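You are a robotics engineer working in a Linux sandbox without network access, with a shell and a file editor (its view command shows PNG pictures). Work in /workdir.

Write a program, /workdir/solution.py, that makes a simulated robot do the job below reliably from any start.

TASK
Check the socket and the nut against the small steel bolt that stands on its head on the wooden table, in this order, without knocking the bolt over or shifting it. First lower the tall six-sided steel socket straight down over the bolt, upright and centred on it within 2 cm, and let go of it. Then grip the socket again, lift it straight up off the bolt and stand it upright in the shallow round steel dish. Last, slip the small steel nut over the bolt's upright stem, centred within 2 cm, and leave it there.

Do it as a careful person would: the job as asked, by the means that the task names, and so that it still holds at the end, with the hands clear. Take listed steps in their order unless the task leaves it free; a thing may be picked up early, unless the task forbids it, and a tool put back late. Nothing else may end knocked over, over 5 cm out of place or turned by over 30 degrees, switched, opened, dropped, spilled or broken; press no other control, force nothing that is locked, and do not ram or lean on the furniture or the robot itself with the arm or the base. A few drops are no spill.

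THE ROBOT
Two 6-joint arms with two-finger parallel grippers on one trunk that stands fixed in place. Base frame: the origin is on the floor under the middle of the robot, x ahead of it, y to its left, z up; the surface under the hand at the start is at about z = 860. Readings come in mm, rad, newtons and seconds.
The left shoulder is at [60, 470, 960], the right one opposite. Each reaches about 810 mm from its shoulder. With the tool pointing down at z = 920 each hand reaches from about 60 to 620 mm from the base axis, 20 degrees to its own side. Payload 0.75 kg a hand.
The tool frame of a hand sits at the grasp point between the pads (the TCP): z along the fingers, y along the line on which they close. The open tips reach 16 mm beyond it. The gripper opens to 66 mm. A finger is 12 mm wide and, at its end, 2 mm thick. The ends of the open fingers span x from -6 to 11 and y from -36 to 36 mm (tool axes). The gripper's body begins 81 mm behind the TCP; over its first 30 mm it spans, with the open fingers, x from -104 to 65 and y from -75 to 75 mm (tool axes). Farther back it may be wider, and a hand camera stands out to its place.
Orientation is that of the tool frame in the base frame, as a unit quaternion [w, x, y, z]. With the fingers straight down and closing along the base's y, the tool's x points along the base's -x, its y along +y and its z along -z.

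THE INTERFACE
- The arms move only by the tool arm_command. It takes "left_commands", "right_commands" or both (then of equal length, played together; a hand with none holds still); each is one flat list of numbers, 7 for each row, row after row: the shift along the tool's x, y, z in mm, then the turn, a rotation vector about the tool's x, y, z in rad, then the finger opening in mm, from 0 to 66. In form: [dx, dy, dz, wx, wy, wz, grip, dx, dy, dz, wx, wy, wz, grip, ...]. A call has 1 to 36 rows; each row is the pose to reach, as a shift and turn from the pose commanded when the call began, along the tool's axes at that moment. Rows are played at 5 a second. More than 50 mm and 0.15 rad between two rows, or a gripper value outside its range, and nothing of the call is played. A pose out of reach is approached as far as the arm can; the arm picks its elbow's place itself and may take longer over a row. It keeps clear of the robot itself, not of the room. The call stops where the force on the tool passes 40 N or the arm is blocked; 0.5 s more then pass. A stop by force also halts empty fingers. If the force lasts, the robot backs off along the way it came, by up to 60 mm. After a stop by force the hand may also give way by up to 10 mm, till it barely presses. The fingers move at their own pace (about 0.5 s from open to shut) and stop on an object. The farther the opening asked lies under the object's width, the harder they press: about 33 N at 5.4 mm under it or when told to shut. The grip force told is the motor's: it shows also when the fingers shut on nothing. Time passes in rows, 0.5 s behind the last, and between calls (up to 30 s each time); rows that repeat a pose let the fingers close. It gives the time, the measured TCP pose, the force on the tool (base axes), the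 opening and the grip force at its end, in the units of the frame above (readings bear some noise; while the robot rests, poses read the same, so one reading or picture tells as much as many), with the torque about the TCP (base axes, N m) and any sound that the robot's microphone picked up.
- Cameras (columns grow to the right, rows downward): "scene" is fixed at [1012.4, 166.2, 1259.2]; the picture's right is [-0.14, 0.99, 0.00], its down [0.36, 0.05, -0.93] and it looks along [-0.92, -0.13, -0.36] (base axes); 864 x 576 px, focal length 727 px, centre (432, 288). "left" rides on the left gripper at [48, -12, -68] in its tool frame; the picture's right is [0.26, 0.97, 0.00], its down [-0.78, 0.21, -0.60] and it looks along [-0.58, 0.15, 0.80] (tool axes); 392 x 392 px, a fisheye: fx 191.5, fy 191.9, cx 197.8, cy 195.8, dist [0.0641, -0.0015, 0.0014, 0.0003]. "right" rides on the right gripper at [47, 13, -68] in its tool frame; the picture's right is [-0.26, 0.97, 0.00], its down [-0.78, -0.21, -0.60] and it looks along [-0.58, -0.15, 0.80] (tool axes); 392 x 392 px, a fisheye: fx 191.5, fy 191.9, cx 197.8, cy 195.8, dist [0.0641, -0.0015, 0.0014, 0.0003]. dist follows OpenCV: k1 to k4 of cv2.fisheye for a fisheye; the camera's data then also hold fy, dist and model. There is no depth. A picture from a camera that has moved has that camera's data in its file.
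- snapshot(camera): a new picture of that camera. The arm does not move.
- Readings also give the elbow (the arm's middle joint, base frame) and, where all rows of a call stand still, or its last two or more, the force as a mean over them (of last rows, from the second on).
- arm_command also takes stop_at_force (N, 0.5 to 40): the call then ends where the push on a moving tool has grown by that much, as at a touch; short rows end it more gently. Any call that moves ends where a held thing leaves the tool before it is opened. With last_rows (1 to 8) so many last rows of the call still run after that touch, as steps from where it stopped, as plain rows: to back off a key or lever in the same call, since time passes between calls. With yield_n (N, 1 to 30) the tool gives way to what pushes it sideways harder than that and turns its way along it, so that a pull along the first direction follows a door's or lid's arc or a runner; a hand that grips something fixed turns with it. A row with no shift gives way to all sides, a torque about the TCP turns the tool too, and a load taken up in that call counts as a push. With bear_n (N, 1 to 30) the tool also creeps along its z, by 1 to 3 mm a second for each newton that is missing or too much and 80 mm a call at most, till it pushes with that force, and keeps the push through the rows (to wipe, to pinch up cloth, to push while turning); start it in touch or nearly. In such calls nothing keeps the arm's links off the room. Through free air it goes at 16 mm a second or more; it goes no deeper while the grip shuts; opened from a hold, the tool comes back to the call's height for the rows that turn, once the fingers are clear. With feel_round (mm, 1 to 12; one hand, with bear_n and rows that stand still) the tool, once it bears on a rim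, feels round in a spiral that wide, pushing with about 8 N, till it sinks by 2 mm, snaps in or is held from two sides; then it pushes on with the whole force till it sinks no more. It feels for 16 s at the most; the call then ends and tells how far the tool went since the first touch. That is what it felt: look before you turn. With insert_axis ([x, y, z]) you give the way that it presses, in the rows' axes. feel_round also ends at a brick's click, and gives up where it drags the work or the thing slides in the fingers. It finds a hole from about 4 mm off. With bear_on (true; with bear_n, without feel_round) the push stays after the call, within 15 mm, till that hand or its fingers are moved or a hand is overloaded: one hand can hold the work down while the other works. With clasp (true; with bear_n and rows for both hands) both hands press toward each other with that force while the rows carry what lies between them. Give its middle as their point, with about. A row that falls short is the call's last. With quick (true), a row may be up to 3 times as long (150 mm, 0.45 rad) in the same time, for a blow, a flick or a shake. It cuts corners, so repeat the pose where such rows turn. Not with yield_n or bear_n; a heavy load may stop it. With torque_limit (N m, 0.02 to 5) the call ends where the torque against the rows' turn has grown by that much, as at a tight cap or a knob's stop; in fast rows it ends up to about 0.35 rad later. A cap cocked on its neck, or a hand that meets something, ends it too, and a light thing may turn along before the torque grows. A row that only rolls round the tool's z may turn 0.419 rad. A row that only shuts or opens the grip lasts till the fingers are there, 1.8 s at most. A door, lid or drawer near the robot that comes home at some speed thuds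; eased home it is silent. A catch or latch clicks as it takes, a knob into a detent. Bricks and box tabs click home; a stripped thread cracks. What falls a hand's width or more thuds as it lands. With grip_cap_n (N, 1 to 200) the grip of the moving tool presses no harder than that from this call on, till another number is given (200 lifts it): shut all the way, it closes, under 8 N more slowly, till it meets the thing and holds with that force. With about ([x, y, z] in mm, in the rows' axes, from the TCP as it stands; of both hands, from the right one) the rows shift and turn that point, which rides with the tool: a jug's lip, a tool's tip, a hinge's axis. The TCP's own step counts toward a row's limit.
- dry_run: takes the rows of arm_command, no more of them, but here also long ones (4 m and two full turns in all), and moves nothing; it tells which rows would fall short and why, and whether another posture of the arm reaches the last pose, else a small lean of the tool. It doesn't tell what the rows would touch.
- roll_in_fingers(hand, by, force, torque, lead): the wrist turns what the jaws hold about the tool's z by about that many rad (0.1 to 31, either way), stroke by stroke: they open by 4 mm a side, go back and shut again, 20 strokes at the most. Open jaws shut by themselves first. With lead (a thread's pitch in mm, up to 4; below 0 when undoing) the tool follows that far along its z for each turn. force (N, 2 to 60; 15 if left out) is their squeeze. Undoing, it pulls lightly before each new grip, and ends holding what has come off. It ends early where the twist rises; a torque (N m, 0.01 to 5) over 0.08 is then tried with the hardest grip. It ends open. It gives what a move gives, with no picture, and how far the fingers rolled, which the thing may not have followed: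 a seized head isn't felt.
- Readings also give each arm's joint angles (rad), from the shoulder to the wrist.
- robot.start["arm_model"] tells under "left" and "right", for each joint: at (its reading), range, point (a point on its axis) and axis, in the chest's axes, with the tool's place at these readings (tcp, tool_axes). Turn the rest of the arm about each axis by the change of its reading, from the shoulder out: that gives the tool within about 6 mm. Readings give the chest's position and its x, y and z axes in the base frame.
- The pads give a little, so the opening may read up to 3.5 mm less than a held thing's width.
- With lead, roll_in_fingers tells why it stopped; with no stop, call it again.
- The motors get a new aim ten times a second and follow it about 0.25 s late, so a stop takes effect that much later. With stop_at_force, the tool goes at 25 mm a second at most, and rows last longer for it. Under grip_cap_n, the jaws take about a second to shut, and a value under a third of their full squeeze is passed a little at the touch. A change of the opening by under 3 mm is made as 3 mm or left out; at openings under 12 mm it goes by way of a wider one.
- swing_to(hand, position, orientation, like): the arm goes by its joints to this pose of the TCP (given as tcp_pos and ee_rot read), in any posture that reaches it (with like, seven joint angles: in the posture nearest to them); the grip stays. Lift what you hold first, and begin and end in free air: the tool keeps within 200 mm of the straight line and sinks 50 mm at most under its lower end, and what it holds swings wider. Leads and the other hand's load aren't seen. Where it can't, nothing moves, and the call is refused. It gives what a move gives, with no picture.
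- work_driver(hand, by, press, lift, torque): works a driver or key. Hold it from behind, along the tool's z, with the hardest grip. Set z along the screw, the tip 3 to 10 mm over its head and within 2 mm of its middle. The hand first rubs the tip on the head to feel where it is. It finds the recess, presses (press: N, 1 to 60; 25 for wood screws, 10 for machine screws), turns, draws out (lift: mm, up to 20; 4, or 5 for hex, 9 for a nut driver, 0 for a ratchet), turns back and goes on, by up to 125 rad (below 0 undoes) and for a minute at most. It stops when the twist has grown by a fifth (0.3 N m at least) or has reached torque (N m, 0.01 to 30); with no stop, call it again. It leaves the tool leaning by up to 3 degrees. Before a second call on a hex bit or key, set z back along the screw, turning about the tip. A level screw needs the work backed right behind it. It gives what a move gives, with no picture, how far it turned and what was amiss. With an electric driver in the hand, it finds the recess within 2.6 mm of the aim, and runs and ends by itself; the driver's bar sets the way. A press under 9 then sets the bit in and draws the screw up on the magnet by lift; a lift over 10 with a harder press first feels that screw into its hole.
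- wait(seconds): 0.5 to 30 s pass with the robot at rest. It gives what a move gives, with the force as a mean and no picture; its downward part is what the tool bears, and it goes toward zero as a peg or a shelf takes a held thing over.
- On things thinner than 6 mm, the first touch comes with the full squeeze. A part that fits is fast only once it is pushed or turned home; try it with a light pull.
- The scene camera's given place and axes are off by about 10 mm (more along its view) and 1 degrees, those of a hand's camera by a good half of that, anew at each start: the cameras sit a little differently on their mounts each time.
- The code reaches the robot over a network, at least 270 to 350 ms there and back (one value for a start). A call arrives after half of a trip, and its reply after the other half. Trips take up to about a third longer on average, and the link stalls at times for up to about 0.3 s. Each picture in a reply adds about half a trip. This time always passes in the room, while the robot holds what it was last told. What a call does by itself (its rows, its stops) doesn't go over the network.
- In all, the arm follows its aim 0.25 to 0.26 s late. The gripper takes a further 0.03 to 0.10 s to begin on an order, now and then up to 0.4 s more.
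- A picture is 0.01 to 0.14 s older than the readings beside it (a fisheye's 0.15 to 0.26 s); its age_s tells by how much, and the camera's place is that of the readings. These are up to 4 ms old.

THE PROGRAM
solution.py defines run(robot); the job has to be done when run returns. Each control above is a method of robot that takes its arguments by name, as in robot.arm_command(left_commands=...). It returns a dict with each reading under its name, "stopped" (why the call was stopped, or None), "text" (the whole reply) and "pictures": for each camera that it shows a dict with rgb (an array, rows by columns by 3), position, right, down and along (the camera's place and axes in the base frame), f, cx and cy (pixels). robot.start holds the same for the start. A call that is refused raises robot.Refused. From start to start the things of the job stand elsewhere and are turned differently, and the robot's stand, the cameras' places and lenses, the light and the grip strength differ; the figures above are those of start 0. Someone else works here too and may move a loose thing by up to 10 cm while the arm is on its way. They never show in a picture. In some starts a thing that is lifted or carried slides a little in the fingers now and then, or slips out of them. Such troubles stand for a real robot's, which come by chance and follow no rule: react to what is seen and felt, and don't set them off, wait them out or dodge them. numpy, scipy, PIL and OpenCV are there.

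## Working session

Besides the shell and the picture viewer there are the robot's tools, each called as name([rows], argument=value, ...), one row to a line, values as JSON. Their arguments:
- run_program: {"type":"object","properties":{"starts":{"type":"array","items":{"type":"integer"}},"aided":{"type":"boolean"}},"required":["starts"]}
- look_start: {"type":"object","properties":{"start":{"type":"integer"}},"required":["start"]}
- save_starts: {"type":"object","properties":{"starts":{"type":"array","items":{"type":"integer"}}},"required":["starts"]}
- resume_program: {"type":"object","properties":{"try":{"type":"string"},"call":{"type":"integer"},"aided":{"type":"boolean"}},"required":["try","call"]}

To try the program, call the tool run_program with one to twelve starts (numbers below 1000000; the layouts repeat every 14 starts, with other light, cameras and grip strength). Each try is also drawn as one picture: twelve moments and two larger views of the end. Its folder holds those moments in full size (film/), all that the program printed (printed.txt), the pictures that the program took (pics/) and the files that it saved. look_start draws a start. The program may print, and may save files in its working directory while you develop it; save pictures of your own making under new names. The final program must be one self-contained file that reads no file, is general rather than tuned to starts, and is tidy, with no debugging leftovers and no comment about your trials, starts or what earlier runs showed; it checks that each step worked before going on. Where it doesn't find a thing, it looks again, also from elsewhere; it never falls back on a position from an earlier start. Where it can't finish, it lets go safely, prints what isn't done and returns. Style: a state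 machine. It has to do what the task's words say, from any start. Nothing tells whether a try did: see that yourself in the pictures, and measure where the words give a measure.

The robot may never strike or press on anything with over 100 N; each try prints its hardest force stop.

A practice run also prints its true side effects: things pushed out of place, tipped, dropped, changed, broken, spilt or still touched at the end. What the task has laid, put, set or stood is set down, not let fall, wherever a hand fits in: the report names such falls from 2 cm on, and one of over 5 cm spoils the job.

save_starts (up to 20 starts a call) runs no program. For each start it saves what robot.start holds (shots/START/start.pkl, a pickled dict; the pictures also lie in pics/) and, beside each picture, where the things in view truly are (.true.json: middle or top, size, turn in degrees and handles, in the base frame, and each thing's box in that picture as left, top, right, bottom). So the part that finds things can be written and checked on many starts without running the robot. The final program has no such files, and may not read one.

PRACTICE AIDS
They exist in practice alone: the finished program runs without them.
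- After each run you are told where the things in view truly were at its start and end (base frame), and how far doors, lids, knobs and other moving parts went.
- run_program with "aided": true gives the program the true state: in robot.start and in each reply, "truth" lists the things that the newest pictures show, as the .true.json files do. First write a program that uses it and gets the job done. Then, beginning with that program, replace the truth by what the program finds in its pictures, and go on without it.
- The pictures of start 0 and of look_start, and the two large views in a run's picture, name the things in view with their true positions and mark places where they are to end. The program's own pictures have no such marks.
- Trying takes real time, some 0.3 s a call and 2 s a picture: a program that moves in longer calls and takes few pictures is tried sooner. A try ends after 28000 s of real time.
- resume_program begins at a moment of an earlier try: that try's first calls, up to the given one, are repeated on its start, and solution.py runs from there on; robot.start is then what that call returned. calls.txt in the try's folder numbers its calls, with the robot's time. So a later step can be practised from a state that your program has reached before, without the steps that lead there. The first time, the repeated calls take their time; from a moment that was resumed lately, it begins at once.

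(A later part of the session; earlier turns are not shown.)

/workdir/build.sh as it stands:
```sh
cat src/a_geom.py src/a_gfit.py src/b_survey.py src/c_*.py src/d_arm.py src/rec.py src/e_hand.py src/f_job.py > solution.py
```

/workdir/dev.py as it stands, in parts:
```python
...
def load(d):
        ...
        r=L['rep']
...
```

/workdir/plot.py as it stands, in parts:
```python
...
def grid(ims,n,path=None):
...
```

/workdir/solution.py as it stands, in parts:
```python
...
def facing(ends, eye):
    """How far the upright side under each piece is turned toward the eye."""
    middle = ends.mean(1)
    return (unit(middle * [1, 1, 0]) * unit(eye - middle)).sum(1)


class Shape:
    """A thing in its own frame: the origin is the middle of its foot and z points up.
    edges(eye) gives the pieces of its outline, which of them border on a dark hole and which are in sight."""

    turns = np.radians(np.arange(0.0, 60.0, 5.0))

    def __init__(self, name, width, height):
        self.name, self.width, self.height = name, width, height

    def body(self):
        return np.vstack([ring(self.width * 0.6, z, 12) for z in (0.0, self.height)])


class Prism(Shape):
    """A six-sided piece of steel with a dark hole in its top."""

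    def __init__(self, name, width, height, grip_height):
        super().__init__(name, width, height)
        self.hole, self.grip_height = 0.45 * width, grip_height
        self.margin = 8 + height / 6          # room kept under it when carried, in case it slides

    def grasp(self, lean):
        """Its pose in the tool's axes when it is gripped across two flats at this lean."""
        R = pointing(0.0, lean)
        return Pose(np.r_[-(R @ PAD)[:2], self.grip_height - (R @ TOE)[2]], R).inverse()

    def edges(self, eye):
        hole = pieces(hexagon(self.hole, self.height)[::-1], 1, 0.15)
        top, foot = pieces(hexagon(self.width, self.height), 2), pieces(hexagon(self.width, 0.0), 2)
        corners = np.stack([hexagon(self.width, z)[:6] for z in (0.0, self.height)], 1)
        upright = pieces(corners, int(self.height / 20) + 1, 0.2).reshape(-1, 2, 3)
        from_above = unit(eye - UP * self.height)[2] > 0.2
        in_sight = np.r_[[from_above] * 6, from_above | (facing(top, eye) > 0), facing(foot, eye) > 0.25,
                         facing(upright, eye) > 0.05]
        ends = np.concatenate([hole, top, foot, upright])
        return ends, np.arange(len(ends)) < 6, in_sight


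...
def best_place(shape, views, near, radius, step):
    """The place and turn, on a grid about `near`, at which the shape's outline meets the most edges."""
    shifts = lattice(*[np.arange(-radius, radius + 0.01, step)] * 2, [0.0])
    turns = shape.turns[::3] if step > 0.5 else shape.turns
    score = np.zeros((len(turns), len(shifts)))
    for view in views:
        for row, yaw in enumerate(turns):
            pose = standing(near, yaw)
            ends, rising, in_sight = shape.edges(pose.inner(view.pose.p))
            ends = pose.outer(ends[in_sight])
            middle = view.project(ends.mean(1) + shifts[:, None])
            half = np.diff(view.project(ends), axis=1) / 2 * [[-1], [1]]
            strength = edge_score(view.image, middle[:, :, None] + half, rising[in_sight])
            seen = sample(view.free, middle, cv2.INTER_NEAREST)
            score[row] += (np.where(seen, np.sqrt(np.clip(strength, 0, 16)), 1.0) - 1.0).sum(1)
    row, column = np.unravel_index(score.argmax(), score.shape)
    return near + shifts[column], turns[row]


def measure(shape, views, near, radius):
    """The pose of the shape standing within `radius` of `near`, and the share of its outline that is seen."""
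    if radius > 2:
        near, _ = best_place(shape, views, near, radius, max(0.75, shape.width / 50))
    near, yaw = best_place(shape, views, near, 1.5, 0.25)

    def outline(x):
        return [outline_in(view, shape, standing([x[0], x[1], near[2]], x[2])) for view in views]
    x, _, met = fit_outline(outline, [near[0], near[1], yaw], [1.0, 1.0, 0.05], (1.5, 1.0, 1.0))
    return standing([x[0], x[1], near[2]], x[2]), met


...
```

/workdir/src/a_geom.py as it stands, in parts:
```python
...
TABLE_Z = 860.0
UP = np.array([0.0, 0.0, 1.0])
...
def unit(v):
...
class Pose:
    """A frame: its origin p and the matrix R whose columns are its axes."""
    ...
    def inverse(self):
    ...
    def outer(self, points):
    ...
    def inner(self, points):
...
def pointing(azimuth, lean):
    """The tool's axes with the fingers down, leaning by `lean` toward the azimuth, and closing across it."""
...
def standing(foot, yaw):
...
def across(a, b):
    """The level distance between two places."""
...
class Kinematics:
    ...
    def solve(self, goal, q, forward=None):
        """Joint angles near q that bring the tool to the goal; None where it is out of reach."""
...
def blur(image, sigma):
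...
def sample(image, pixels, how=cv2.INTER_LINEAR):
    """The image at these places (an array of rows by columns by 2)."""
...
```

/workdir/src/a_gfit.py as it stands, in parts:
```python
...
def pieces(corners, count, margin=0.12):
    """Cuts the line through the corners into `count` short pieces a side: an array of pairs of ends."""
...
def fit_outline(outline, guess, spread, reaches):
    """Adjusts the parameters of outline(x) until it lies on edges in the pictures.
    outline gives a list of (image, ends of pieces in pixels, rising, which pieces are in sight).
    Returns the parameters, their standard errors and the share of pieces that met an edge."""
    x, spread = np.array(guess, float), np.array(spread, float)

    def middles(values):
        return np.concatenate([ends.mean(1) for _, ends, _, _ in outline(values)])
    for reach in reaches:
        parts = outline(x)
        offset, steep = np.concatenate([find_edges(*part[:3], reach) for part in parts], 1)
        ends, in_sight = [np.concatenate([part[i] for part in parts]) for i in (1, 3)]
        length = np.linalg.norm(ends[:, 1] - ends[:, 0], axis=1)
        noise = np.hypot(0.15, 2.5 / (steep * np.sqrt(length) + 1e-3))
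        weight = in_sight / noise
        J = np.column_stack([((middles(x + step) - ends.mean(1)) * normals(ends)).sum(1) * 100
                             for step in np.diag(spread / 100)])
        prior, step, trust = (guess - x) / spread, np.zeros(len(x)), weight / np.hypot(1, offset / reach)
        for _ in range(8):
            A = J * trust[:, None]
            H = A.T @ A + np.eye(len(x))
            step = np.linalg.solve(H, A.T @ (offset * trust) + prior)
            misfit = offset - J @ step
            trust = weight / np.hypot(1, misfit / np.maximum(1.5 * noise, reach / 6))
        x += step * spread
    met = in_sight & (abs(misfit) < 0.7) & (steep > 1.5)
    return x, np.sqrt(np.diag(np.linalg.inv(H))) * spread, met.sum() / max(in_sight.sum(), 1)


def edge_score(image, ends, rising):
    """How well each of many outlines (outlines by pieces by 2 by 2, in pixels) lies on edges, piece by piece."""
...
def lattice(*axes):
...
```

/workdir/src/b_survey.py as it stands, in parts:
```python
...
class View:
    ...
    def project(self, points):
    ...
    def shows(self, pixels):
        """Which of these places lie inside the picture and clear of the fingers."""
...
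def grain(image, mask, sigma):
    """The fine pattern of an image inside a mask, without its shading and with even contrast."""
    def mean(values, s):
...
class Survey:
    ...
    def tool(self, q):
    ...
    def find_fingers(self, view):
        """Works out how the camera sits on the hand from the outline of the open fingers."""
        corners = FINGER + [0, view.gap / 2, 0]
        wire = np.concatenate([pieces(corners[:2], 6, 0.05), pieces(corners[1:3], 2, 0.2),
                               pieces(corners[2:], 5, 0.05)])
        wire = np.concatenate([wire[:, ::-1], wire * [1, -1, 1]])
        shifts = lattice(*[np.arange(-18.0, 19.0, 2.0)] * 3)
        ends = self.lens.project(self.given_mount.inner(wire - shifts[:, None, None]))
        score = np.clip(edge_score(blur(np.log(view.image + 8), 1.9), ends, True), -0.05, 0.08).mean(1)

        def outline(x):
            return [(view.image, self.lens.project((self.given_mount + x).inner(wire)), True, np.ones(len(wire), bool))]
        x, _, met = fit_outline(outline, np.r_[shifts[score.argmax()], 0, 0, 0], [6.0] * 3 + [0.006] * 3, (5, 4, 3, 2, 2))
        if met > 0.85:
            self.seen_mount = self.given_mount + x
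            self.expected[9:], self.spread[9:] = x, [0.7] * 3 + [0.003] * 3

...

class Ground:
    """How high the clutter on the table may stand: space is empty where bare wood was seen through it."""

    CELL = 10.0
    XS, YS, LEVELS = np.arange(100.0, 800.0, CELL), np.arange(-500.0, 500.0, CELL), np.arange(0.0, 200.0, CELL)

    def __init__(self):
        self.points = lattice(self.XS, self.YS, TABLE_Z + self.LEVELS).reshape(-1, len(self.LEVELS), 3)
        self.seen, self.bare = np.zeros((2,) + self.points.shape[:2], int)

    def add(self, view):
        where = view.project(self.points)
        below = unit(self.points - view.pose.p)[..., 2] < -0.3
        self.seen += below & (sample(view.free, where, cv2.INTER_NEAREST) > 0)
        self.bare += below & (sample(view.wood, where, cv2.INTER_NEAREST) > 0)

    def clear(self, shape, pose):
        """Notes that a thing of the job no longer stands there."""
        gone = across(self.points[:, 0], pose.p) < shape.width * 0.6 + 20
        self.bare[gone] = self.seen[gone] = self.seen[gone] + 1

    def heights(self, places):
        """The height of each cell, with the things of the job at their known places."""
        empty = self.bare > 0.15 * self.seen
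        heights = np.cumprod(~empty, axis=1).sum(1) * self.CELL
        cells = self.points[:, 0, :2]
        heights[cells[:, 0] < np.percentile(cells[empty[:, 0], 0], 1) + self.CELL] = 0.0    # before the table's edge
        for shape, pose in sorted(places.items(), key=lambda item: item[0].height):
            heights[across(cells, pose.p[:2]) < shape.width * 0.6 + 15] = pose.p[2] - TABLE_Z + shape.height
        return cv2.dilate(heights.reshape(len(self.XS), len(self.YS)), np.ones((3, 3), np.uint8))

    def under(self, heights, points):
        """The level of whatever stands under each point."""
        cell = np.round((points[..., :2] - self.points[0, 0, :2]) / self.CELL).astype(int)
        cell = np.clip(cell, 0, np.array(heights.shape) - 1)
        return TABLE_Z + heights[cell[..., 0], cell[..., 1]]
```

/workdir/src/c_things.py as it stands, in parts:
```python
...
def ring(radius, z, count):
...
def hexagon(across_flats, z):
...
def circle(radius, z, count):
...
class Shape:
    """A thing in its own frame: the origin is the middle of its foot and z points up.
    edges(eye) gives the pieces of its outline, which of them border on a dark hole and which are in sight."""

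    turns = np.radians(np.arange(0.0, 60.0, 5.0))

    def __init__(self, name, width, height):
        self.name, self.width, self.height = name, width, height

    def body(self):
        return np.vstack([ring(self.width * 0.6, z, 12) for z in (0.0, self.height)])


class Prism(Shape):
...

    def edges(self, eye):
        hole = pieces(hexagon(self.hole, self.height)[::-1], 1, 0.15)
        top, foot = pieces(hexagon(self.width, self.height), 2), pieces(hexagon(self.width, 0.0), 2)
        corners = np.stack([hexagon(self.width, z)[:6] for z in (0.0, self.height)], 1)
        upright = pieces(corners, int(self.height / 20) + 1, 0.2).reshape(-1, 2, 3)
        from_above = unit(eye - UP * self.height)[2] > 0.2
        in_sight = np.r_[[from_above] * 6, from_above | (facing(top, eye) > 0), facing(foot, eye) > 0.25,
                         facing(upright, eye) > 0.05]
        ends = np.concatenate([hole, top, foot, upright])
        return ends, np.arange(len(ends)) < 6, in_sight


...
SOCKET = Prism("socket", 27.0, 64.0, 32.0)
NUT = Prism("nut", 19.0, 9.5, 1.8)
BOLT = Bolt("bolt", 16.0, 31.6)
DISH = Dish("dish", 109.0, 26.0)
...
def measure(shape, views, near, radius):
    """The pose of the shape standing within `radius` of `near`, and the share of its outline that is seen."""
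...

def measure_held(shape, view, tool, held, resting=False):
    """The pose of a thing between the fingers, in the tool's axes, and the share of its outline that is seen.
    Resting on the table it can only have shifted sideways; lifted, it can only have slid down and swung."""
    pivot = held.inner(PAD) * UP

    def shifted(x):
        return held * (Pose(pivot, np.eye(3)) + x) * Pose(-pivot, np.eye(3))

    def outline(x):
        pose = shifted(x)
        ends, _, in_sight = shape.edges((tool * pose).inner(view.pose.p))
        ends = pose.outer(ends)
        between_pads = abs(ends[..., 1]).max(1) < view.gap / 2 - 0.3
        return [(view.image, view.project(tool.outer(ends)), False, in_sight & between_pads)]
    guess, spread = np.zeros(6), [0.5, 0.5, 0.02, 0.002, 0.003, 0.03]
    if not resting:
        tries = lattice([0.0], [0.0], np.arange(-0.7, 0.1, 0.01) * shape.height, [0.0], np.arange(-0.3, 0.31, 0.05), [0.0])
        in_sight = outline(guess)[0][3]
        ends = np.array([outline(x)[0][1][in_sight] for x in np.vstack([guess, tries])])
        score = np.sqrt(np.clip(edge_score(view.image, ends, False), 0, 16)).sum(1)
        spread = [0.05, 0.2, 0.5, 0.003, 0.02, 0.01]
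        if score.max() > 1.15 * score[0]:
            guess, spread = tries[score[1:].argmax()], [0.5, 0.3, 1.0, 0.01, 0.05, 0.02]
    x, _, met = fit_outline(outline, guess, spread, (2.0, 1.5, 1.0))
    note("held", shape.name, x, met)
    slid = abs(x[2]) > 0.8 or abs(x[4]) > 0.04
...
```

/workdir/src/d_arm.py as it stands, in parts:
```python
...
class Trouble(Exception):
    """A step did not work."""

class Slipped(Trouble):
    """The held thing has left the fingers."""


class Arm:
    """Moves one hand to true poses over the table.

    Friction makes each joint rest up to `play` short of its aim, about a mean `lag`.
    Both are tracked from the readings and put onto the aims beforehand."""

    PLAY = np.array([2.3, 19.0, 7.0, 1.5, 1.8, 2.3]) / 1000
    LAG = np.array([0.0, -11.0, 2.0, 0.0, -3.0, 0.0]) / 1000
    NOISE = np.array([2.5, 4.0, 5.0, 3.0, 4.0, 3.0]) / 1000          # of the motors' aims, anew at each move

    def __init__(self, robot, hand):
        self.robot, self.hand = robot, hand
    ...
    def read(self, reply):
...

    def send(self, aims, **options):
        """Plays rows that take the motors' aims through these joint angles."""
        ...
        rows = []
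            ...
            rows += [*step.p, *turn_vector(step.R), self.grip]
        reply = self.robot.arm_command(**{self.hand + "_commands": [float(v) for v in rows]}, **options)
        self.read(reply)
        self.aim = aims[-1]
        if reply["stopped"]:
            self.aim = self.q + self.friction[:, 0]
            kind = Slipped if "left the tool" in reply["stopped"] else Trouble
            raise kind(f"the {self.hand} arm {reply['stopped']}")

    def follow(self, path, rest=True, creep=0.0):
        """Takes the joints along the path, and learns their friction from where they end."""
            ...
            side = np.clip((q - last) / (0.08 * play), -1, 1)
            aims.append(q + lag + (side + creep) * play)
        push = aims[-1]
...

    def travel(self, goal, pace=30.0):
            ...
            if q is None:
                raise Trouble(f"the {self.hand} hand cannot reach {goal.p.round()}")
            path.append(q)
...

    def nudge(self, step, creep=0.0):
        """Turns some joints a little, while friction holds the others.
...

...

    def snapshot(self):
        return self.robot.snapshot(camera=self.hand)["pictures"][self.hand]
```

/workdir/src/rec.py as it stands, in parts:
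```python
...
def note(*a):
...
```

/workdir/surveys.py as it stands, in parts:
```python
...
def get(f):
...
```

View /workdir/pics/a.png

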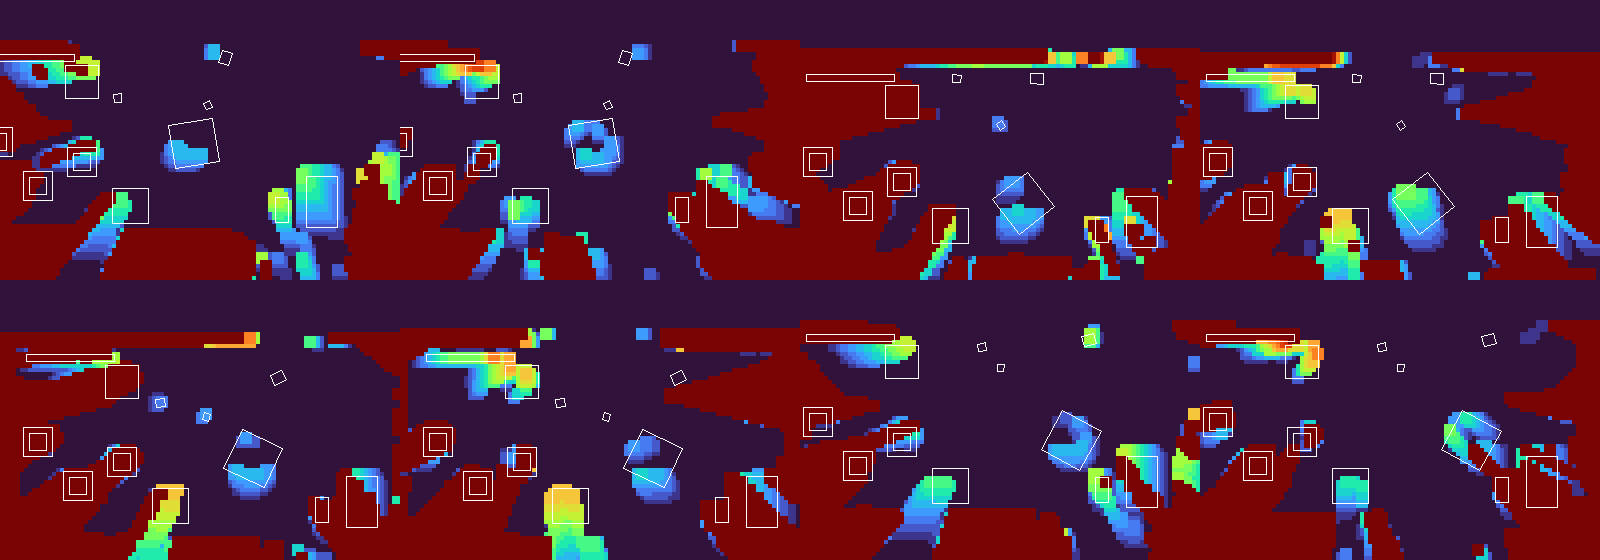

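```bash
cd /workdir && cat > t_wood.py <<'EOF'
from surveys import *
ims=[]
for n,i in (('2',0),('2',1),('3',1),('5',0)):
    V,T=get(f'cache/{n}.pkl'); v=V['right'][i]; im=v.image[...,::-1].astype(np.uint8).copy()
    cs,_=cv2.findContours(v.wood,cv2.RETR_LIST,cv2.CHAIN_APPROX_NONE); cv2.drawContours(im,cs,-1,(0,255,0),1); ims.append(im)
grid(ims,4,'pics/a.png')
EOF
python t_wood.py
```

```text
(no output)
```

View /workdir/pics/a.png

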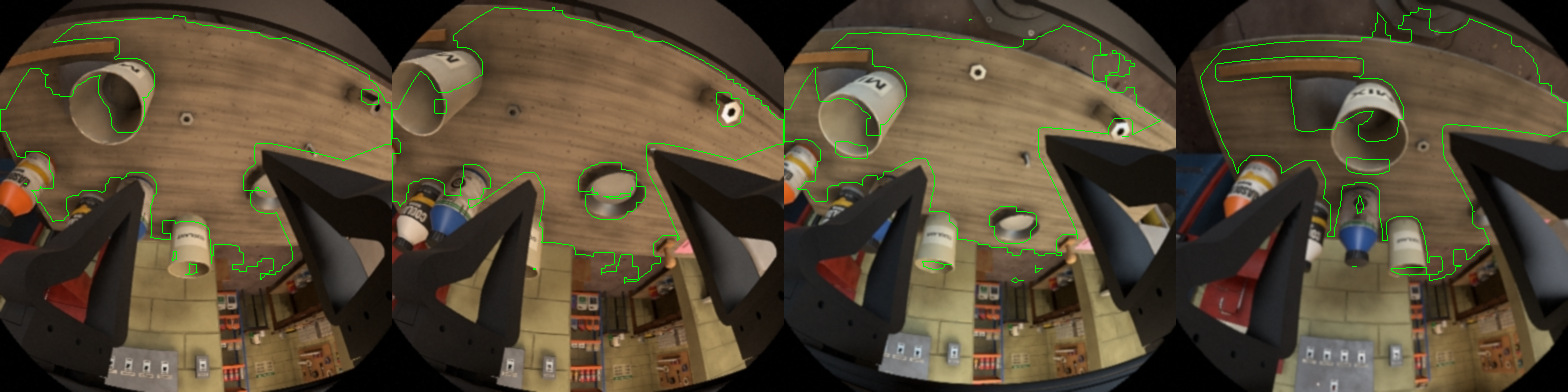

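```bash
cd /workdir && python - <<'EOF'
s=open('src/b_survey.py').read()
a=s.index('class Ground:')
s=s[:a]+'''class Ground:
    """How high the clutter on the table may stand: space is empty where the table was seen through it.
    A view shows the table where its grain is that of another view."""

    CORNER, FINE, CELL = np.array([100.0, -500.0]), 1.25, 10.0
    SIZE = (700, 1000)

    def __init__(self):
        xs, ys = [start + np.arange(0.0, size, self.FINE) for start, size in zip(self.CORNER, self.SIZE)]
        self.table = lattice(xs, ys, [TABLE_Z]).reshape(len(xs), len(ys), 3)
        levels = TABLE_Z + np.arange(0.0, 200.0, self.CELL)
        self.points = lattice(xs[::8], ys[::8], levels).reshape(-1, len(levels), 3)
        self.empty = np.zeros(self.points.shape[:2], bool)
        self.patterns = []

    def add(self, view):
        where = view.project(self.table)
        wood = sample(view.wood, where, cv2.INTER_NEAREST)
        pattern, bare = grain(sample(view.grey, where), wood, 1.0), np.zeros_like(wood)
        power = blur(pattern ** 2, 5) + 0.15
        for eye, other, other_power in self.patterns[:5] + self.patterns[5:][-3:]:
            if np.linalg.norm(eye - view.pose.p) > 35:
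                alike = (blur(pattern * other, 5) > 0.5 * np.sqrt(power * other_power)).astype(np.uint8)
                alike = cv2.morphologyEx(alike, cv2.MORPH_OPEN, np.ones((13, 13), np.uint8))
                self.carve(eye, alike)
                bare |= alike
        self.carve(view.pose.p, bare)
        self.patterns.append((view.pose.p, pattern, power))

    def carve(self, eye, bare):
        rays = self.points - eye
        spots = eye[:2] + rays[..., :2] * (TABLE_Z - eye[2]) / np.minimum(rays[..., 2:], -1e-3)
        self.empty |= sample(bare, (spots - self.CORNER)[..., ::-1] / self.FINE, cv2.INTER_NEAREST) > 0

    def clear(self, shape, pose):
        """Notes that only this thing of the job stood there."""
        self.empty[across(self.points[:, 0], pose.p) < shape.width * 0.6 + 20] = True

    def heights(self, places):
        """The height of each cell, with the things of the job at their known places."""
        heights = np.cumprod(~self.empty, axis=1).sum(1) * self.CELL
        cells = self.points[:, 0]
        heights[cells[:, 0] < np.percentile(cells[self.empty[:, 0], 0], 1) + self.CELL] = 0.0    # before the table's edge
        for shape, pose in sorted(places.items(), key=lambda item: item[0].height):
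            heights[across(cells, pose.p) < shape.width * 0.6 + 15] = pose.p[2] - TABLE_Z + shape.height
        return heights.reshape(int(self.SIZE[0] / self.CELL), -1)

    def under(self, heights, points):
        """The level of whatever stands under each point."""
        cell = np.round((points[..., :2] - self.CORNER) / self.CELL).astype(int)
        cell = np.clip(cell, 0, np.array(heights.shape) - 1)
        return TABLE_Z + heights[cell[..., 0], cell[..., 1]]
'''
open('src/b_survey.py','w').write(s)
EOF
time python t_ground.py 2 3 5 10
```

```text
real	0m3.644s
user	0m3.629s
sys	0m0.277s
```

View /workdir/pics/a.png

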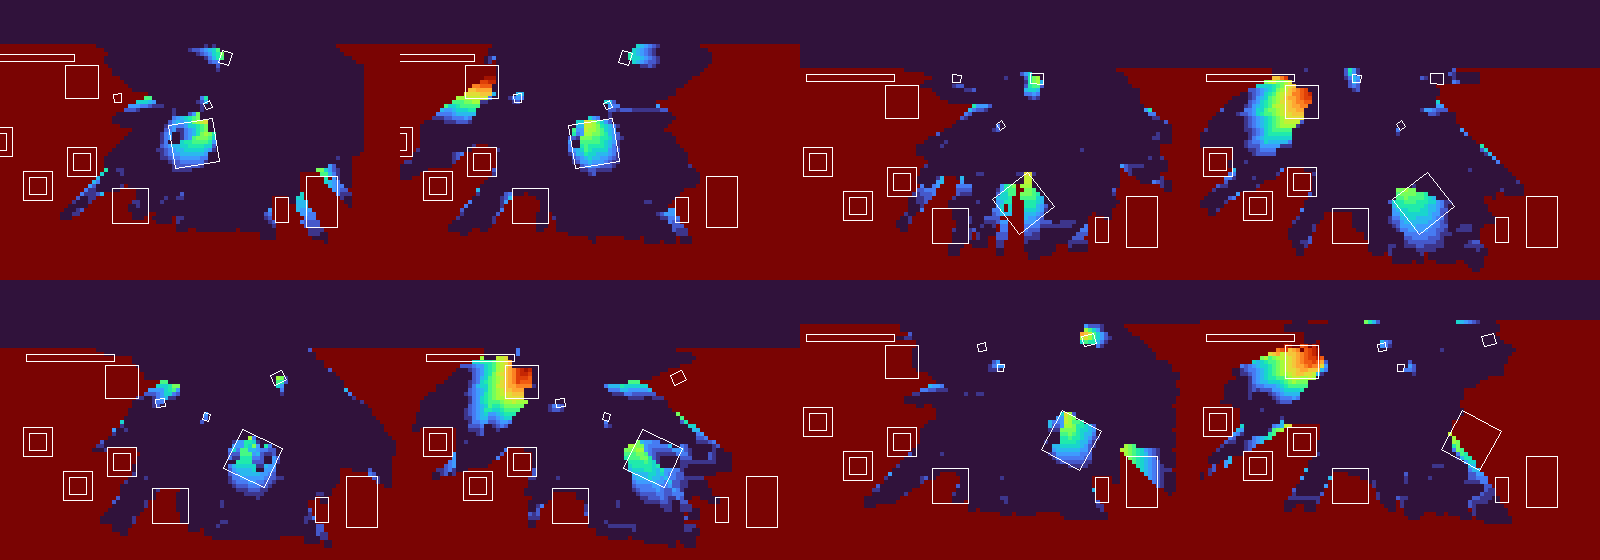

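```bash
cd /workdir && python - <<'EOF'
s=open('src/c_things.py').read()
s=s.replace('''    edges(eye) gives the pieces of its outline, which of them border on a dark hole and which are in sight."""''',
'''    edges(eye) gives the pieces of its outline, which of them border on a dark hole and which are in sight.
    rims() gives the circles that it roughly shows from above: radius, height, and whether it is dark inside."""''')
s=s.replace('''    def edges(self, eye):
        hole = ''','''    def rims(self):
        return [(0.525 * self.width, self.height, False), (0.525 * self.hole, self.height, True)]

    def edges(self, eye):
        hole = ''')
s=s.replace('''    def edges(self, eye):
        corners = np.stack([hexagon(self.width - 2.9''','''    def rims(self):
        return [(self.tip / 2, self.height, False), (0.5 * self.width, self.head - 1, False)]

    def edges(self, eye):
        corners = np.stack([hexagon(self.width - 2.9''')
s=s.replace('''    def edges(self, eye):
        ends = circle(self.width / 2''','''    def rims(self):
        return [(self.width / 2, self.height, False)]

    def edges(self, eye):
        ends = circle(self.width / 2''')
a=s.index('def measure_held')
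s=s[:a]+'''def rim_score(view, plane, radius, dark):
    """How clearly a circle shows about each point of a level grid of 1 mm, and the share of it that is in sight."""
    where = view.project(plane)
    seen = sample(view.free, where, cv2.INTER_NEAREST).astype(np.float32)
    slope = np.gradient(blur(sample(view.grey, where, cv2.INTER_CUBIC), 0.7 + radius / 60))
    total, count = np.zeros((2,) + seen.shape, np.float32), 16 + 8 * int(radius / 20)
    for x, y, _ in ring(1.0, 0.0, count)[1:].astype(np.float32):
        out, along = x * slope[0] + y * slope[1], abs(x * slope[1] - y * slope[0])
        edge = np.sign(out) * np.sqrt(abs(out)) if dark else np.sqrt(abs(out))
        shift = np.float32([[1, 0, -radius * y], [0, 1, -radius * x]])
        total += [cv2.warpAffine(part, shift, seen.shape[::-1]) for part in (seen * (edge - np.sqrt(along)), seen)]
    return total / count


def likely_places(shape, views, middle, reach, count):
    """The places within `reach` of the middle where the shape's rims show best."""
    steps = np.arange(-reach - shape.width / 2, reach + shape.width / 2)
    plane, score = (middle + lattice(steps, steps, [0.0])).reshape(len(steps), -1, 3), 0.0
    for radius, z, dark in shape.rims():
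        total, seen = sum(rim_score(view, plane + UP * z, radius, dark) for view in views)
        score = score + total / (seen + 1.5)
    peaks = np.argwhere(score == cv2.dilate(score, np.ones((15, 15), np.uint8)))
    best = peaks[np.argsort(-score[tuple(peaks.T)])[:count]]
    return plane[tuple(best.T)], score[tuple(best.T)]


'''+s[a:]
open('src/c_things.py','w').write(s)
EOF
cat > t_find.py <<'EOF'
from surveys import *
N={SOCKET:'deep plug socket',NUT:'nut',BOLT:'bolt',DISH:'parts dish'}
for n in sys.argv[1:]:
    V,T=get(f'cache/{n}.pkl')
    for h in ('left','right'):
        out=[]
        for sh in N:
            P,sc=likely_places(sh,V[h],np.array([450.,60 if h=='left' else -60,860]),270,6)
            d=across(P,np.array(T[N[sh]]['centre'])); met=np.array([measure(sh,V[h],p,0)[1] for p in P]); ok=d<30
            k=np.argmax(ok) if ok.any() else None
            out.append('%s %s %s|%.2f %.2f'%(sh.name[:3],k,'%.2f %.2f'%(sc[k],met[k]) if ok.any() else '-- --    ',sc[~ok].max(),met[~ok].max()))
        print(n,h[0],'   '.join(out))
EOF
time (python t_find.py 1 2 3 4 5 > /tmp/o1 & python t_find.py 7 8 9 10 > /tmp/o2; wait); cat /tmp/o1 /tmp/o2
```

```text
1 l soc 0 0.30 0.87|0.11 0.55   nut 0 0.27 0.89|0.09 0.67   bol 1 0.10 0.64|0.10 0.44   dis 0 0.12 0.66|0.05 0.44
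1 r soc 0 0.23 0.96|0.08 0.70   nut 0 0.47 0.94|0.25 0.75   bol 3 0.10 0.75|0.18 0.53   dis 0 0.14 0.86|0.06 0.53
2 l soc 0 0.34 0.88|0.08 0.42   nut 0 0.09 0.62|0.08 0.45   bol None -- --    |0.14 0.48   dis 0 0.10 0.63|0.04 0.38
2 r soc 0 0.36 0.88|0.08 0.45   nut 0 0.32 0.89|0.08 0.62   bol 0 0.13 0.68|0.12 0.48   dis 0 0.14 0.77|0.06 0.39
3 l soc 0 0.37 0.89|0.08 0.62   nut 0 0.19 0.80|0.08 0.57   bol None -- --    |0.11 0.50   dis 0 0.09 0.73|0.04 0.54
3 r soc 0 0.32 0.94|0.09 0.60   nut 0 0.40 0.88|0.09 0.51   bol 1 0.13 0.67|0.15 0.47   dis 0 0.10 0.74|0.05 0.50
4 l soc 0 0.33 0.91|0.11 0.36   nut 0 0.26 0.89|0.07 0.47   bol None -- --    |0.10 0.67   dis 0 0.11 0.72|0.04 0.42
4 r soc 0 0.19 0.91|0.07 0.45   nut 0 0.32 0.89|0.15 0.52   bol 3 0.10 0.71|0.11 0.58   dis 0 0.11 0.81|0.04 0.40
5 l soc 0 0.29 0.81|0.08 0.45   nut 0 0.23 0.81|0.08 1.00   bol None -- --    |0.09 0.53   dis 0 0.11 0.73|0.05 0.36
5 r soc None -- --    |0.10 0.53   nut 0 0.39 0.88|0.08 0.57   bol 1 0.12 0.67|0.15 0.48   dis 0 0.09 0.74|0.04 0.50
7 l soc 0 0.39 0.93|0.07 0.53   nut 0 0.24 0.88|0.06 0.56   bol None -- --    |0.10 0.54   dis 0 0.11 0.71|0.04 0.40
7 r soc 0 0.35 0.95|0.08 0.54   nut 0 0.39 0.94|0.09 0.51   bol 0 0.14 0.72|0.13 0.58   dis 0 0.12 0.81|0.05 0.60
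8 l soc 0 0.33 0.92|0.11 0.46   nut 0 0.21 0.76|0.08 0.56   bol None -- --    |0.08 0.49   dis 0 0.10 0.78|0.04 0.57
8 r soc 0 0.32 0.91|0.08 0.70   nut 0 0.43 0.85|0.10 0.83   bol None -- --    |0.12 0.57   dis 0 0.11 0.83|0.07 0.44
9 l soc 0 0.35 0.83|0.10 0.73   nut 0 0.40 0.91|0.09 0.83   bol 0 0.14 0.79|0.12 0.66   dis 0 0.10 0.69|0.04 0.50
9 r soc 0 0.10 0.49|0.06 0.52   nut 0 0.41 0.89|0.07 0.49   bol None -- --    |0.14 0.62   dis 0 0.09 0.76|0.05 0.47
10 l soc 0 0.35 0.98|0.08 0.35   nut 0 0.28 0.84|0.06 0.55   bol None -- --    |0.16 0.56   dis 0 0.13 0.80|0.06 0.43
10 r soc 1 0.07 0.85|0.08 0.54   nut 0 0.43 0.89|0.07 0.51   bol 1 0.18 0.74|0.21 0.46   dis 0 0.10 0.73|0.05 0.44
real	0m55.039s
user	1m40.828s
sys	0m1.427s
```

```bash
cd /workdir && cat > t_post.py <<'EOF'
from surveys import *
def post(views,middle,reach,s1,pw,iso):
    steps=np.arange(-reach,reach,2.0); plane=(middle+lattice(steps,steps,[0.0])).reshape(len(steps),-1,3); tot=seen=0
    for v in views:
        g=v.image.mean(2); g=np.log(g+np.median(g[v.free>0]))
        E=blur(abs(g-blur(g,s1)),0.8)**pw; E=E/np.median(E[v.wood>0])
        for z in (4,10,16,22,28):
            w=v.project(plane+UP*z); f=sample(v.free,w,cv2.INTER_NEAREST); tot=tot+f*(sample(E,w)-1); seen=seen+f
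    S=(tot/(seen+5)).astype(np.float32)
    K=np.zeros((33,33),np.uint8); cv2.circle(K,(16,16),iso,1,1)
    S=S-cv2.dilate(S,K)
    peaks=np.argwhere(S==cv2.dilate(S,np.ones((9,9),np.uint8))); best=peaks[np.argsort(-S[tuple(peaks.T)])[:12]]
    return plane[tuple(best.T)],S[tuple(best.T)]
D={n:get(f'cache/{n}.pkl') for n in '1 2 3 4 5 7 8 9 10'.split()}
for par in ((2.5,0.5,10),(2.5,1,10),(2.5,0.5,14),(1.5,0.5,10),(4,0.5,12)):
    out=[]
    for n,(V,T) in D.items():
        for h in ('left','right'):
            P,sc=post(V[h],np.array([450.,60 if h=='left' else -60,860]),270,*par)
            keep=np.all([across(P,np.array(T[k]['centre']))>r for k,r in (('nut',30),('deep plug socket',40),('parts dish',75))],0); P,sc=P[keep],sc[keep]
            ok=across(P,np.array(T['bolt']['centre']))<25
            out.append('%.1f'%(sc[ok].max()/sc[~ok].max()) if ok.any() else '---')
    print(par,' '.join(out))
EOF
time python t_post.py
```

```text
(2.5, 0.5, 10) 3.6 2.2 3.2 3.0 3.9 3.3 5.5 3.2 3.7 3.8 4.2 3.1 4.6 3.4 4.3 1.5 3.2 4.2
(2.5, 1, 10) 3.3 2.0 3.5 4.0 3.4 2.5 5.2 2.9 2.5 3.3 4.4 2.5 3.1 3.4 4.7 0.7 3.7 3.5
(2.5, 0.5, 14) 2.7 2.0 3.0 2.7 3.2 2.7 3.5 3.3 3.6 2.8 2.5 2.8 4.4 4.1 3.4 1.5 2.2 4.4
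(1.5, 0.5, 10) 3.5 2.6 3.2 3.5 4.3 3.2 6.4 3.8 3.2 2.7 5.2 3.1 4.0 2.0 4.5 0.9 3.0 3.4
(4, 0.5, 12) 3.3 1.7 4.0 2.6 3.6 3.6 3.4 3.3 4.3 3.5 3.1 3.5 5.0 3.2 4.1 1.5 2.5 4.9
real	0m13.950s
user	0m13.077s
sys	0m0.986s
```

```bash
cd /workdir && cat > src/c_things.py <<'EOF'


# ---------------------------------------------------------------- the things of the job

PAD = np.array([4.3, 0.0, 11.0])          # the point between the pads that is put on a thing's axis
TOE = np.array([9.9, 0.0, 16.0])          # the lowest corner of a leaning fingertip


def ring(radius, z, count):
    angles = np.arange(count + 1) * 2 * np.pi / count
    return np.column_stack([radius * np.cos(angles), radius * np.sin(angles), np.full(count + 1, z)])


def hexagon(across_flats, z):
    return ring(across_flats / np.sqrt(3), z, 6)[:, [1, 0, 2]][::-1]


def circle(radius, z, count):
    return pieces(ring(radius / np.cos(np.pi / count) ** (2 / 3), z, count), 1, 0.0)


def facing(ends, eye):
    """How far the upright side under each piece is turned toward the eye."""
    middle = ends.mean(1)
    return (unit(middle * [1, 1, 0]) * unit(eye - middle)).sum(1)


def rim_score(views, plane, radius, dark=False):
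    """How clearly a circle, or a dark disc, shows about each point of a level grid of 1 mm."""
    total, count = np.zeros((2,) + plane.shape[:2], np.float32), 16 + 8 * int(radius / 20)
    for view in views:
        where = view.project(plane)
        seen = sample(view.free, where, cv2.INTER_NEAREST).astype(np.float32)
        slope = np.gradient(blur(sample(view.grey, where, cv2.INTER_CUBIC), 0.7 + radius / 60))
        for x, y, _ in ring(1.0, 0.0, count)[1:].astype(np.float32):
            out, along = x * slope[0] + y * slope[1], x * slope[1] - y * slope[0]
            edge = np.sqrt(abs(out)) * (np.sign(out) if dark else 1) - np.sqrt(abs(along))
            shift = np.float32([[1, 0, -radius * y], [0, 1, -radius * x]])
            total += [cv2.warpAffine(part, shift, seen.shape[::-1]) for part in (seen * edge, seen)]
    return total[0] / (total[1] + 1.5 * count)


def glint_score(views, plane, heights, clear):
    """How much more contrast than bare wood shows at these heights over each point of a level grid of 1 mm,
    less that found `clear` mm away: high at a small thing that stands apart."""
    total, seen = 0.0, 0.0
    for view in views:
        grey = view.image.mean(2)
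        grey = np.log(grey + np.median(grey[view.free > 0]))
        contrast = np.sqrt(blur(abs(grey - blur(grey, 2.5)), 0.8))
        contrast /= np.percentile(contrast[view.free > 0], 30)
        for z in heights:
            where = view.project(plane[::2, ::2] + UP * z)
            free = sample(view.free, where, cv2.INTER_NEAREST)
            total, seen = total + free * (sample(contrast, where) - 1), seen + free
    score = (total / (seen + len(heights))).astype(np.float32)
    about = cv2.circle(np.zeros((clear + 1,) * 2, np.uint8), (clear // 2,) * 2, clear // 2, 1)
    return cv2.resize(score - cv2.dilate(score, about), plane.shape[1::-1])


class Shape:
    """A thing in its own frame: the origin is the middle of its foot and z points up.
    edges(eye) gives the pieces of its outline, which of them border on a dark hole and which are in sight.
    clue(views, plane) tells roughly how likely it is to stand at each point of a level grid of 1 mm."""

    turns = np.radians(np.arange(0.0, 60.0, 5.0))

    def __init__(self, name, width, height):
        self.name, self.width, self.height = name, width, height
        self.radius = width / np.sqrt(3)

    def body(self):
        return np.vstack([ring(self.radius + 1, z, 12) for z in (0.0, self.height)])


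class Prism(Shape):
    """A six-sided piece of steel with a dark hole in its top."""

    def __init__(self, name, width, height, grip_height):
        super().__init__(name, width, height)
        self.hole, self.grip_height = 0.45 * width, grip_height
        self.margin = 8 + height / 10          # room kept under it when carried

    def grasp(self, lean):
        """Its pose in the tool's axes when it is gripped across two flats at this lean."""
        R = pointing(0.0, lean)
        return Pose(np.r_[-(R @ PAD)[:2], self.grip_height - (R @ TOE)[2]], R).inverse()

    def clue(self, views, plane):
        top = plane + UP * self.height
        return rim_score(views, top, 0.525 * self.width) + rim_score(views, top, 0.525 * self.hole, dark=True)

    def edges(self, eye):
        hole = pieces(hexagon(self.hole, self.height)[::-1], 1, 0.15)
        top, foot = pieces(hexagon(self.width, self.height), 2), pieces(hexagon(self.width, 0.0), 2)
        corners = np.stack([hexagon(self.width, z)[:6] for z in (0.0, self.height)], 1)
        upright = pieces(corners, int(self.height / 20) + 1, 0.2).reshape(-1, 2, 3)
        from_above = unit(eye - UP * self.height)[2] > 0.2
        in_sight = np.r_[[from_above] * 6, from_above | (facing(top, eye) > 0), facing(foot, eye) > 0.25,
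                         facing(upright, eye) > 0.05]
        ends = np.concatenate([hole, top, foot, upright])
        return ends, np.arange(len(ends)) < 6, in_sight


class Bolt(Shape):
    """Stands on its head. Its flat tip and the head's bevel make true edges; the shiny sides do not."""

    head, tip = 6.5, 7.8

    def clue(self, views, plane):
        return glint_score(views, plane, np.arange(4.0, self.height, 6.0), 20)

    def edges(self, eye):
        corners = np.stack([hexagon(self.width - 2.9, self.head), hexagon(self.width, self.head - 1.3)])
        head = np.concatenate([*pieces(corners, 2, 0.08), *pieces(corners[:, :6].swapaxes(0, 1), 1, 0.1)])
        middle = head.mean(1)
        ray = eye - middle
        nearest = -(middle * ray)[:, :2].sum(1) / (ray[:, :2] ** 2).sum(1)
        nearest = np.clip(nearest, 0, (self.height - middle[:, 2]) / ray[:, 2])
        past_stem = np.linalg.norm((middle + ray * nearest[:, None])[:, :2], axis=1) > self.tip / 2 + 1
        turned = facing(head, eye) > np.repeat([-1.0, 0.1], [12, 18])
        ends = np.concatenate([circle(self.tip / 2, self.height, 10), head])
        return ends, np.zeros(len(ends), bool), np.r_[[True] * 10, past_stem & turned]


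class Dish(Shape):
    turns = [0.0]
    floor = 4.0

    def __init__(self, name, width, height):
        super().__init__(name, width, height)
        self.radius = width / 2

    def clue(self, views, plane):
        return rim_score(views, plane + UP * self.height, self.radius)

    def edges(self, eye):
        return circle(self.radius, self.height, 36), np.zeros(36, bool), np.ones(36, bool)


SOCKET = Prism("socket", 27.0, 64.0, 32.0)
NUT = Prism("nut", 19.0, 9.5, 1.8)
BOLT = Bolt("bolt", 16.0, 31.6)
DISH = Dish("dish", 109.0, 26.0)


def likely_places(shape, views, middle, reach):
    """Scores and places, best first, where the shape may stand within `reach` of the middle."""
    steps = np.arange(-reach - shape.radius, reach + shape.radius)
    plane = (np.r_[middle[:2], TABLE_Z] + lattice(steps, steps, [0.0])).reshape(len(steps), -1, 3)
    score = shape.clue(views, plane)
    peaks = np.argwhere(score == cv2.dilate(score, np.ones((21, 21), np.uint8)))
    best = tuple(peaks[np.argsort(-score[tuple(peaks.T)])[:8]].T)
    return list(zip(score[best], plane[best]))


def outline_in(view, shape, pose):
    ends, rising, in_sight = shape.edges(pose.inner(view.pose.p))
    ends = view.project(pose.outer(ends))
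    return view.image, ends, rising, in_sight & view.shows(ends).all(1)


def best_place(shape, views, near, radius, step):
    """The place and turn, on a grid about `near`, at which the shape's outline meets the most edges."""
    shifts = lattice(*[np.arange(-radius, radius + 0.01, step)] * 2, [0.0])
    turns = shape.turns[::3] if step > 0.5 else shape.turns
    score = np.zeros((len(turns), len(shifts)))
    for view in views:
        for row, yaw in enumerate(turns):
            pose = standing(near, yaw)
            ends, rising, in_sight = shape.edges(pose.inner(view.pose.p))
            ends = pose.outer(ends[in_sight])
            middle = view.project(ends.mean(1) + shifts[:, None])
            half = np.diff(view.project(ends), axis=1) / 2 * [[-1], [1]]
            strength = edge_score(view.image, middle[:, :, None] + half, rising[in_sight])
            seen = sample(view.free, middle, cv2.INTER_NEAREST)
            score[row] += (np.where(seen, np.sqrt(np.clip(strength, 0, 16)), 1.0) - 1.0).sum(1)
    row, column = np.unravel_index(score.argmax(), score.shape)
    return near + shifts[column], turns[row]


def measure(shape, views, near, radius):
    """The pose of the shape standing within `radius` of `near`, and the share of its outline that is seen."""
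    if radius > 2:
        near, _ = best_place(shape, views, near, radius, max(0.75, shape.width / 50))
    near, yaw = best_place(shape, views, near, 1.5, 0.25)

    def outline(x):
        return [outline_in(view, shape, standing([x[0], x[1], near[2]], x[2])) for view in views]
    x, met = fit_outline(outline, [near[0], near[1], yaw], [1.0, 1.0, 0.05], (1.5, 1.0, 1.0))
    return standing([x[0], x[1], near[2]], x[2]), met


def measure_held(shape, view, tool, held, resting=False):
    """The pose of a thing between the fingers, in the tool's axes; the same `held` if it has not moved.
    Resting on the table it can only have shifted sideways; lifted, it can only have slid down and swung."""
    pivot = held.inner(PAD) * UP

    def shifted(x):
        return held * (Pose(pivot, np.eye(3)) + x) * Pose(-pivot, np.eye(3))

    def outline(x):
        pose = shifted(x)
        ends, _, in_sight = shape.edges((tool * pose).inner(view.pose.p))
        ends = pose.outer(ends)
        between_pads = abs(ends[..., 1]).max(1) < view.gap / 2 - 0.3
        return [(view.image, view.project(tool.outer(ends)), False, in_sight & between_pads)]
    guess, spread = np.zeros(6), [0.5, 0.5, 0.02, 0.002, 0.003, 0.03]
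    if not resting:
        tries = lattice([0.0], [0.0], np.arange(-0.7, 0.1, 0.01) * shape.height, [0.0], np.arange(-0.3, 0.31, 0.05), [0.0])
        in_sight = outline(guess)[0][3]
        ends = np.array([outline(x)[0][1][in_sight] for x in np.vstack([guess, tries])])
        score = np.sqrt(np.clip(edge_score(view.image, ends, False), 0, 16)).sum(1)
        spread = [0.05, 0.2, 0.5, 0.003, 0.02, 0.01]
        if score.max() > 1.15 * score[0]:
            guess, spread = tries[score[1:].argmax()], [0.5, 0.3, 1.0, 0.01, 0.05, 0.02]
    x, met = fit_outline(outline, guess, spread, (2.0, 1.5, 1.0))
    note("held", shape.name, x, met)
    return shifted(x) if resting or abs(x[2]) > 0.8 or abs(x[4]) > 0.04 else held
EOF
python - <<'EOF'
s=open('src/a_gfit.py').read()
s=s.replace("    Returns the parameters, their standard errors and the share of pieces that met an edge.","    Returns the parameters and the share of the pieces in sight that met an edge.")
s=s.replace("""            H = A.T @ A + np.eye(len(x))
            step = np.linalg.solve(H, A.T @ (offset * trust) + prior)""","""            step = np.linalg.solve(A.T @ A + np.eye(len(x)), A.T @ (offset * trust) + prior)""")
s=s.replace("return x, np.sqrt(np.diag(np.linalg.inv(H))) * spread, met.sum() / max(in_sight.sum(), 1)","return x, met.sum() / max(in_sight.sum(), 12)")
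open('src/a_gfit.py','w').write(s)
s=open('src/b_survey.py').read()
s=s.replace("x, _, met = fit_outline","x, met = fit_outline")
a=s.index('    def clear(self, shape, pose):'); b=s.index('    def under(')
s=s[:a]+'''    def clear(self, shape, pose):
        """Notes that nothing but this thing of the job stands there."""
        self.empty[across(self.points[:, 0], pose.p) < shape.radius + 25] = True

    def heights(self, places):
        """The height of each cell, a cell wider than seen, with these things of the job at their places."""
        heights = np.cumprod(~self.empty, axis=1).sum(1) * self.CELL
        cells = self.points[:, 0]
        heights[cells[:, 0] < np.percentile(cells[self.empty[:, 0], 0], 1) + self.CELL] = 0.0    # before the table's edge
        for shape, pose in places.items():
            near = across(cells, pose.p) < shape.radius + self.CELL
            heights[near] = np.maximum(heights[near], pose.p[2] - TABLE_Z + shape.height)
        return cv2.dilate(heights.reshape(int(self.SIZE[0] / self.CELL), -1), np.ones((3, 3), np.uint8))

'''+s[b:]
open('src/b_survey.py','w').write(s)
s=open('src/d_arm.py').read()
s=s.replace('''class Slipped(Trouble):
    """The held thing has left the fingers."""
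''','''class Slipped(Trouble):
    """The held thing has left the fingers."""


class Lost(Trouble):
    """A thing is not seen where it should be."""

    def __init__(self, shape):
        super().__init__(f"the {shape.name} is not seen where it was expected")
        self.shape = shape


class OutOfReach(Trouble):
    """This arm cannot do it."""
''')
s=s.replace('''        reply = self.robot.arm_command(**{self.hand + "_commands": [float(v) for v in rows]}, **options)
        self.read(reply)
        self.aim = aims[-1]
        if reply["stopped"]:
            self.aim = self.q + self.friction[:, 0]
            kind = Slipped if "left the tool" in reply["stopped"] else Trouble
            raise kind(f"the {self.hand} arm {reply['stopped']}")
''','''        self.play(rows)
        self.aim = aims[-1]
''')
s=s.replace('''    def send(self, aims, **options):''','''    def play(self, rows):
        try:
            reply = self.robot.arm_command(**{self.hand + "_commands": [float(v) for v in rows]})
        except self.robot.Refused as refusal:
            raise OutOfReach(f"a move of the {self.hand} arm was refused: {refusal}")
        self.read(reply)
        if reply["stopped"]:
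            self.aim = self.q.copy()
            kind = Slipped if "left the tool" in reply["stopped"] else Trouble
            raise kind(f"the {self.hand} arm {reply['stopped']}")

    def send(self, aims):''')
s=s.replace("def follow(self, path, rest=True, creep=0.0):","def follow(self, path, rest=True):").replace("(side + creep) * play","side * play")
s=s.replace('raise Trouble(f"the {self.hand} hand cannot reach','raise OutOfReach(f"the {self.hand} hand cannot reach')
a=s.index('    def nudge('); b=s.index('    def snapshot')
s=s[:a]+'''    def nudge(self, step):
        """Turns some joints a little, while friction holds the others."""
        self.follow([self.q + step * min(1.0, 0.03 / (abs(step).max() + 1e-9))], rest=False)

    def set_fingers(self, *openings):
        """Takes the fingers through these openings with the arm at rest."""
        self.grip = openings[-1]
        self.play([v for opening in openings for v in (0, 0, 0, 0, 0, 0, opening)])

'''+s[b:]
open('src/d_arm.py','w').write(s)
EOF
python - <<'EOF'
import pickle
for d in ('013_start0','015_start5'):
    log=pickle.load(open(f'/workdir/runs/{d}/log.pkl','rb'))
    for i,e in enumerate(log):
        if e['rep'].get('stopped'): print(d,i,e['rep']['text'][:420].replace('\n',' | ')); break
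EOF
```

```text
013_start0 45 time_s: 87.8 | left_tcp_pos: [301.7, 217.8, 946.2] | left_ee_rot: [0.059, 0.516, 0.851, -0.078] | left_force: [0.9, -1.9, -0.4] | left_moment: [0.14, 0.05, -0.04] | left_finger_gap: 0.0 | left_grasp_force: 25.3 | left_joint angles: [0.731, -0.049, 0.0, 2.032, 0.154, 1.019, -0.433] | left_elbow: [93.0, 439.9, 1263.0] | right_tcp_pos: [197.1, -339.6, 1125.1] | right_ee_rot: [0.096, -0.396, 0.913, 0.024] | right_force: [0.1, 0.2, 0.3] | right_
015_start5 44 time_s: 85.0 | left_tcp_pos: [414.0, 100.6, 957.6] | left_ee_rot: [0.151, 0.428, 0.886, -0.088] | left_force: [3.3, -2.7, 2.0] | left_moment: [0.13, 0.3, 0.01] | left_finger_gap: 0.0 | left_grasp_force: 22.3 | left_joint angles: [0.782, 0.335, 0.0, 1.503, 0.08, 0.962, -0.155] | left_elbow: [170.1, 361.0, 1224.2] | right_tcp_pos: [190.1, -327.2, 1130.2] | right_ee_rot: [0.087, -0.393, 0.913, 0.066] | right_force: [-0.7, 0.6, -0.9] | right_mo
```

```bash
cd /workdir && python - <<'EOF'
import pickle
for d in ('013_start0','015_start5'):
    log=pickle.load(open(f'/workdir/runs/{d}/log.pkl','rb'))
    for i,e in enumerate(log):
        if e['rep'].get('stopped'): print(d,i,e['rep']['stopped'],'||',e['rep']['text'][-330:].replace('\n',' | ')); break
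EOF
```

```text
013_start0 45 stopped in row 6 (left hand): the held thing left the tool; the commanded pose is now the measured one || 34, -0.026, 1.672, -0.037] | right_elbow: [-36.1, -566.9, 1234.0] | left joints allow a turn about the tool's z of: [2.618, -3.491] | chest position: [-0.2, -0.2, 959.9] | chest axes: [[1.0, 0.0, 0.0], [0.0, 1.0, 0.0], [0.0, 0.0, 1.0]] | stopped in row 6 (left hand): the held thing left the tool; the commanded pose is now the measured one
015_start5 44 stopped in row 12 (left hand): the held thing left the tool; the commanded pose is now the measured one || 916, 0.061, 1.667, -0.033] | right_elbow: [-37.2, -563.9, 1235.0] | left joints allow a turn about the tool's z of: [2.793, -3.142] | chest position: [-0.0, 0.1, 960.0] | chest axes: [[1.0, 0.0, 0.0], [0.0, 1.0, 0.0], [0.0, 0.0, 1.0]] | stopped in row 12 (left hand): the held thing left the tool; the commanded pose is now the measured one
```

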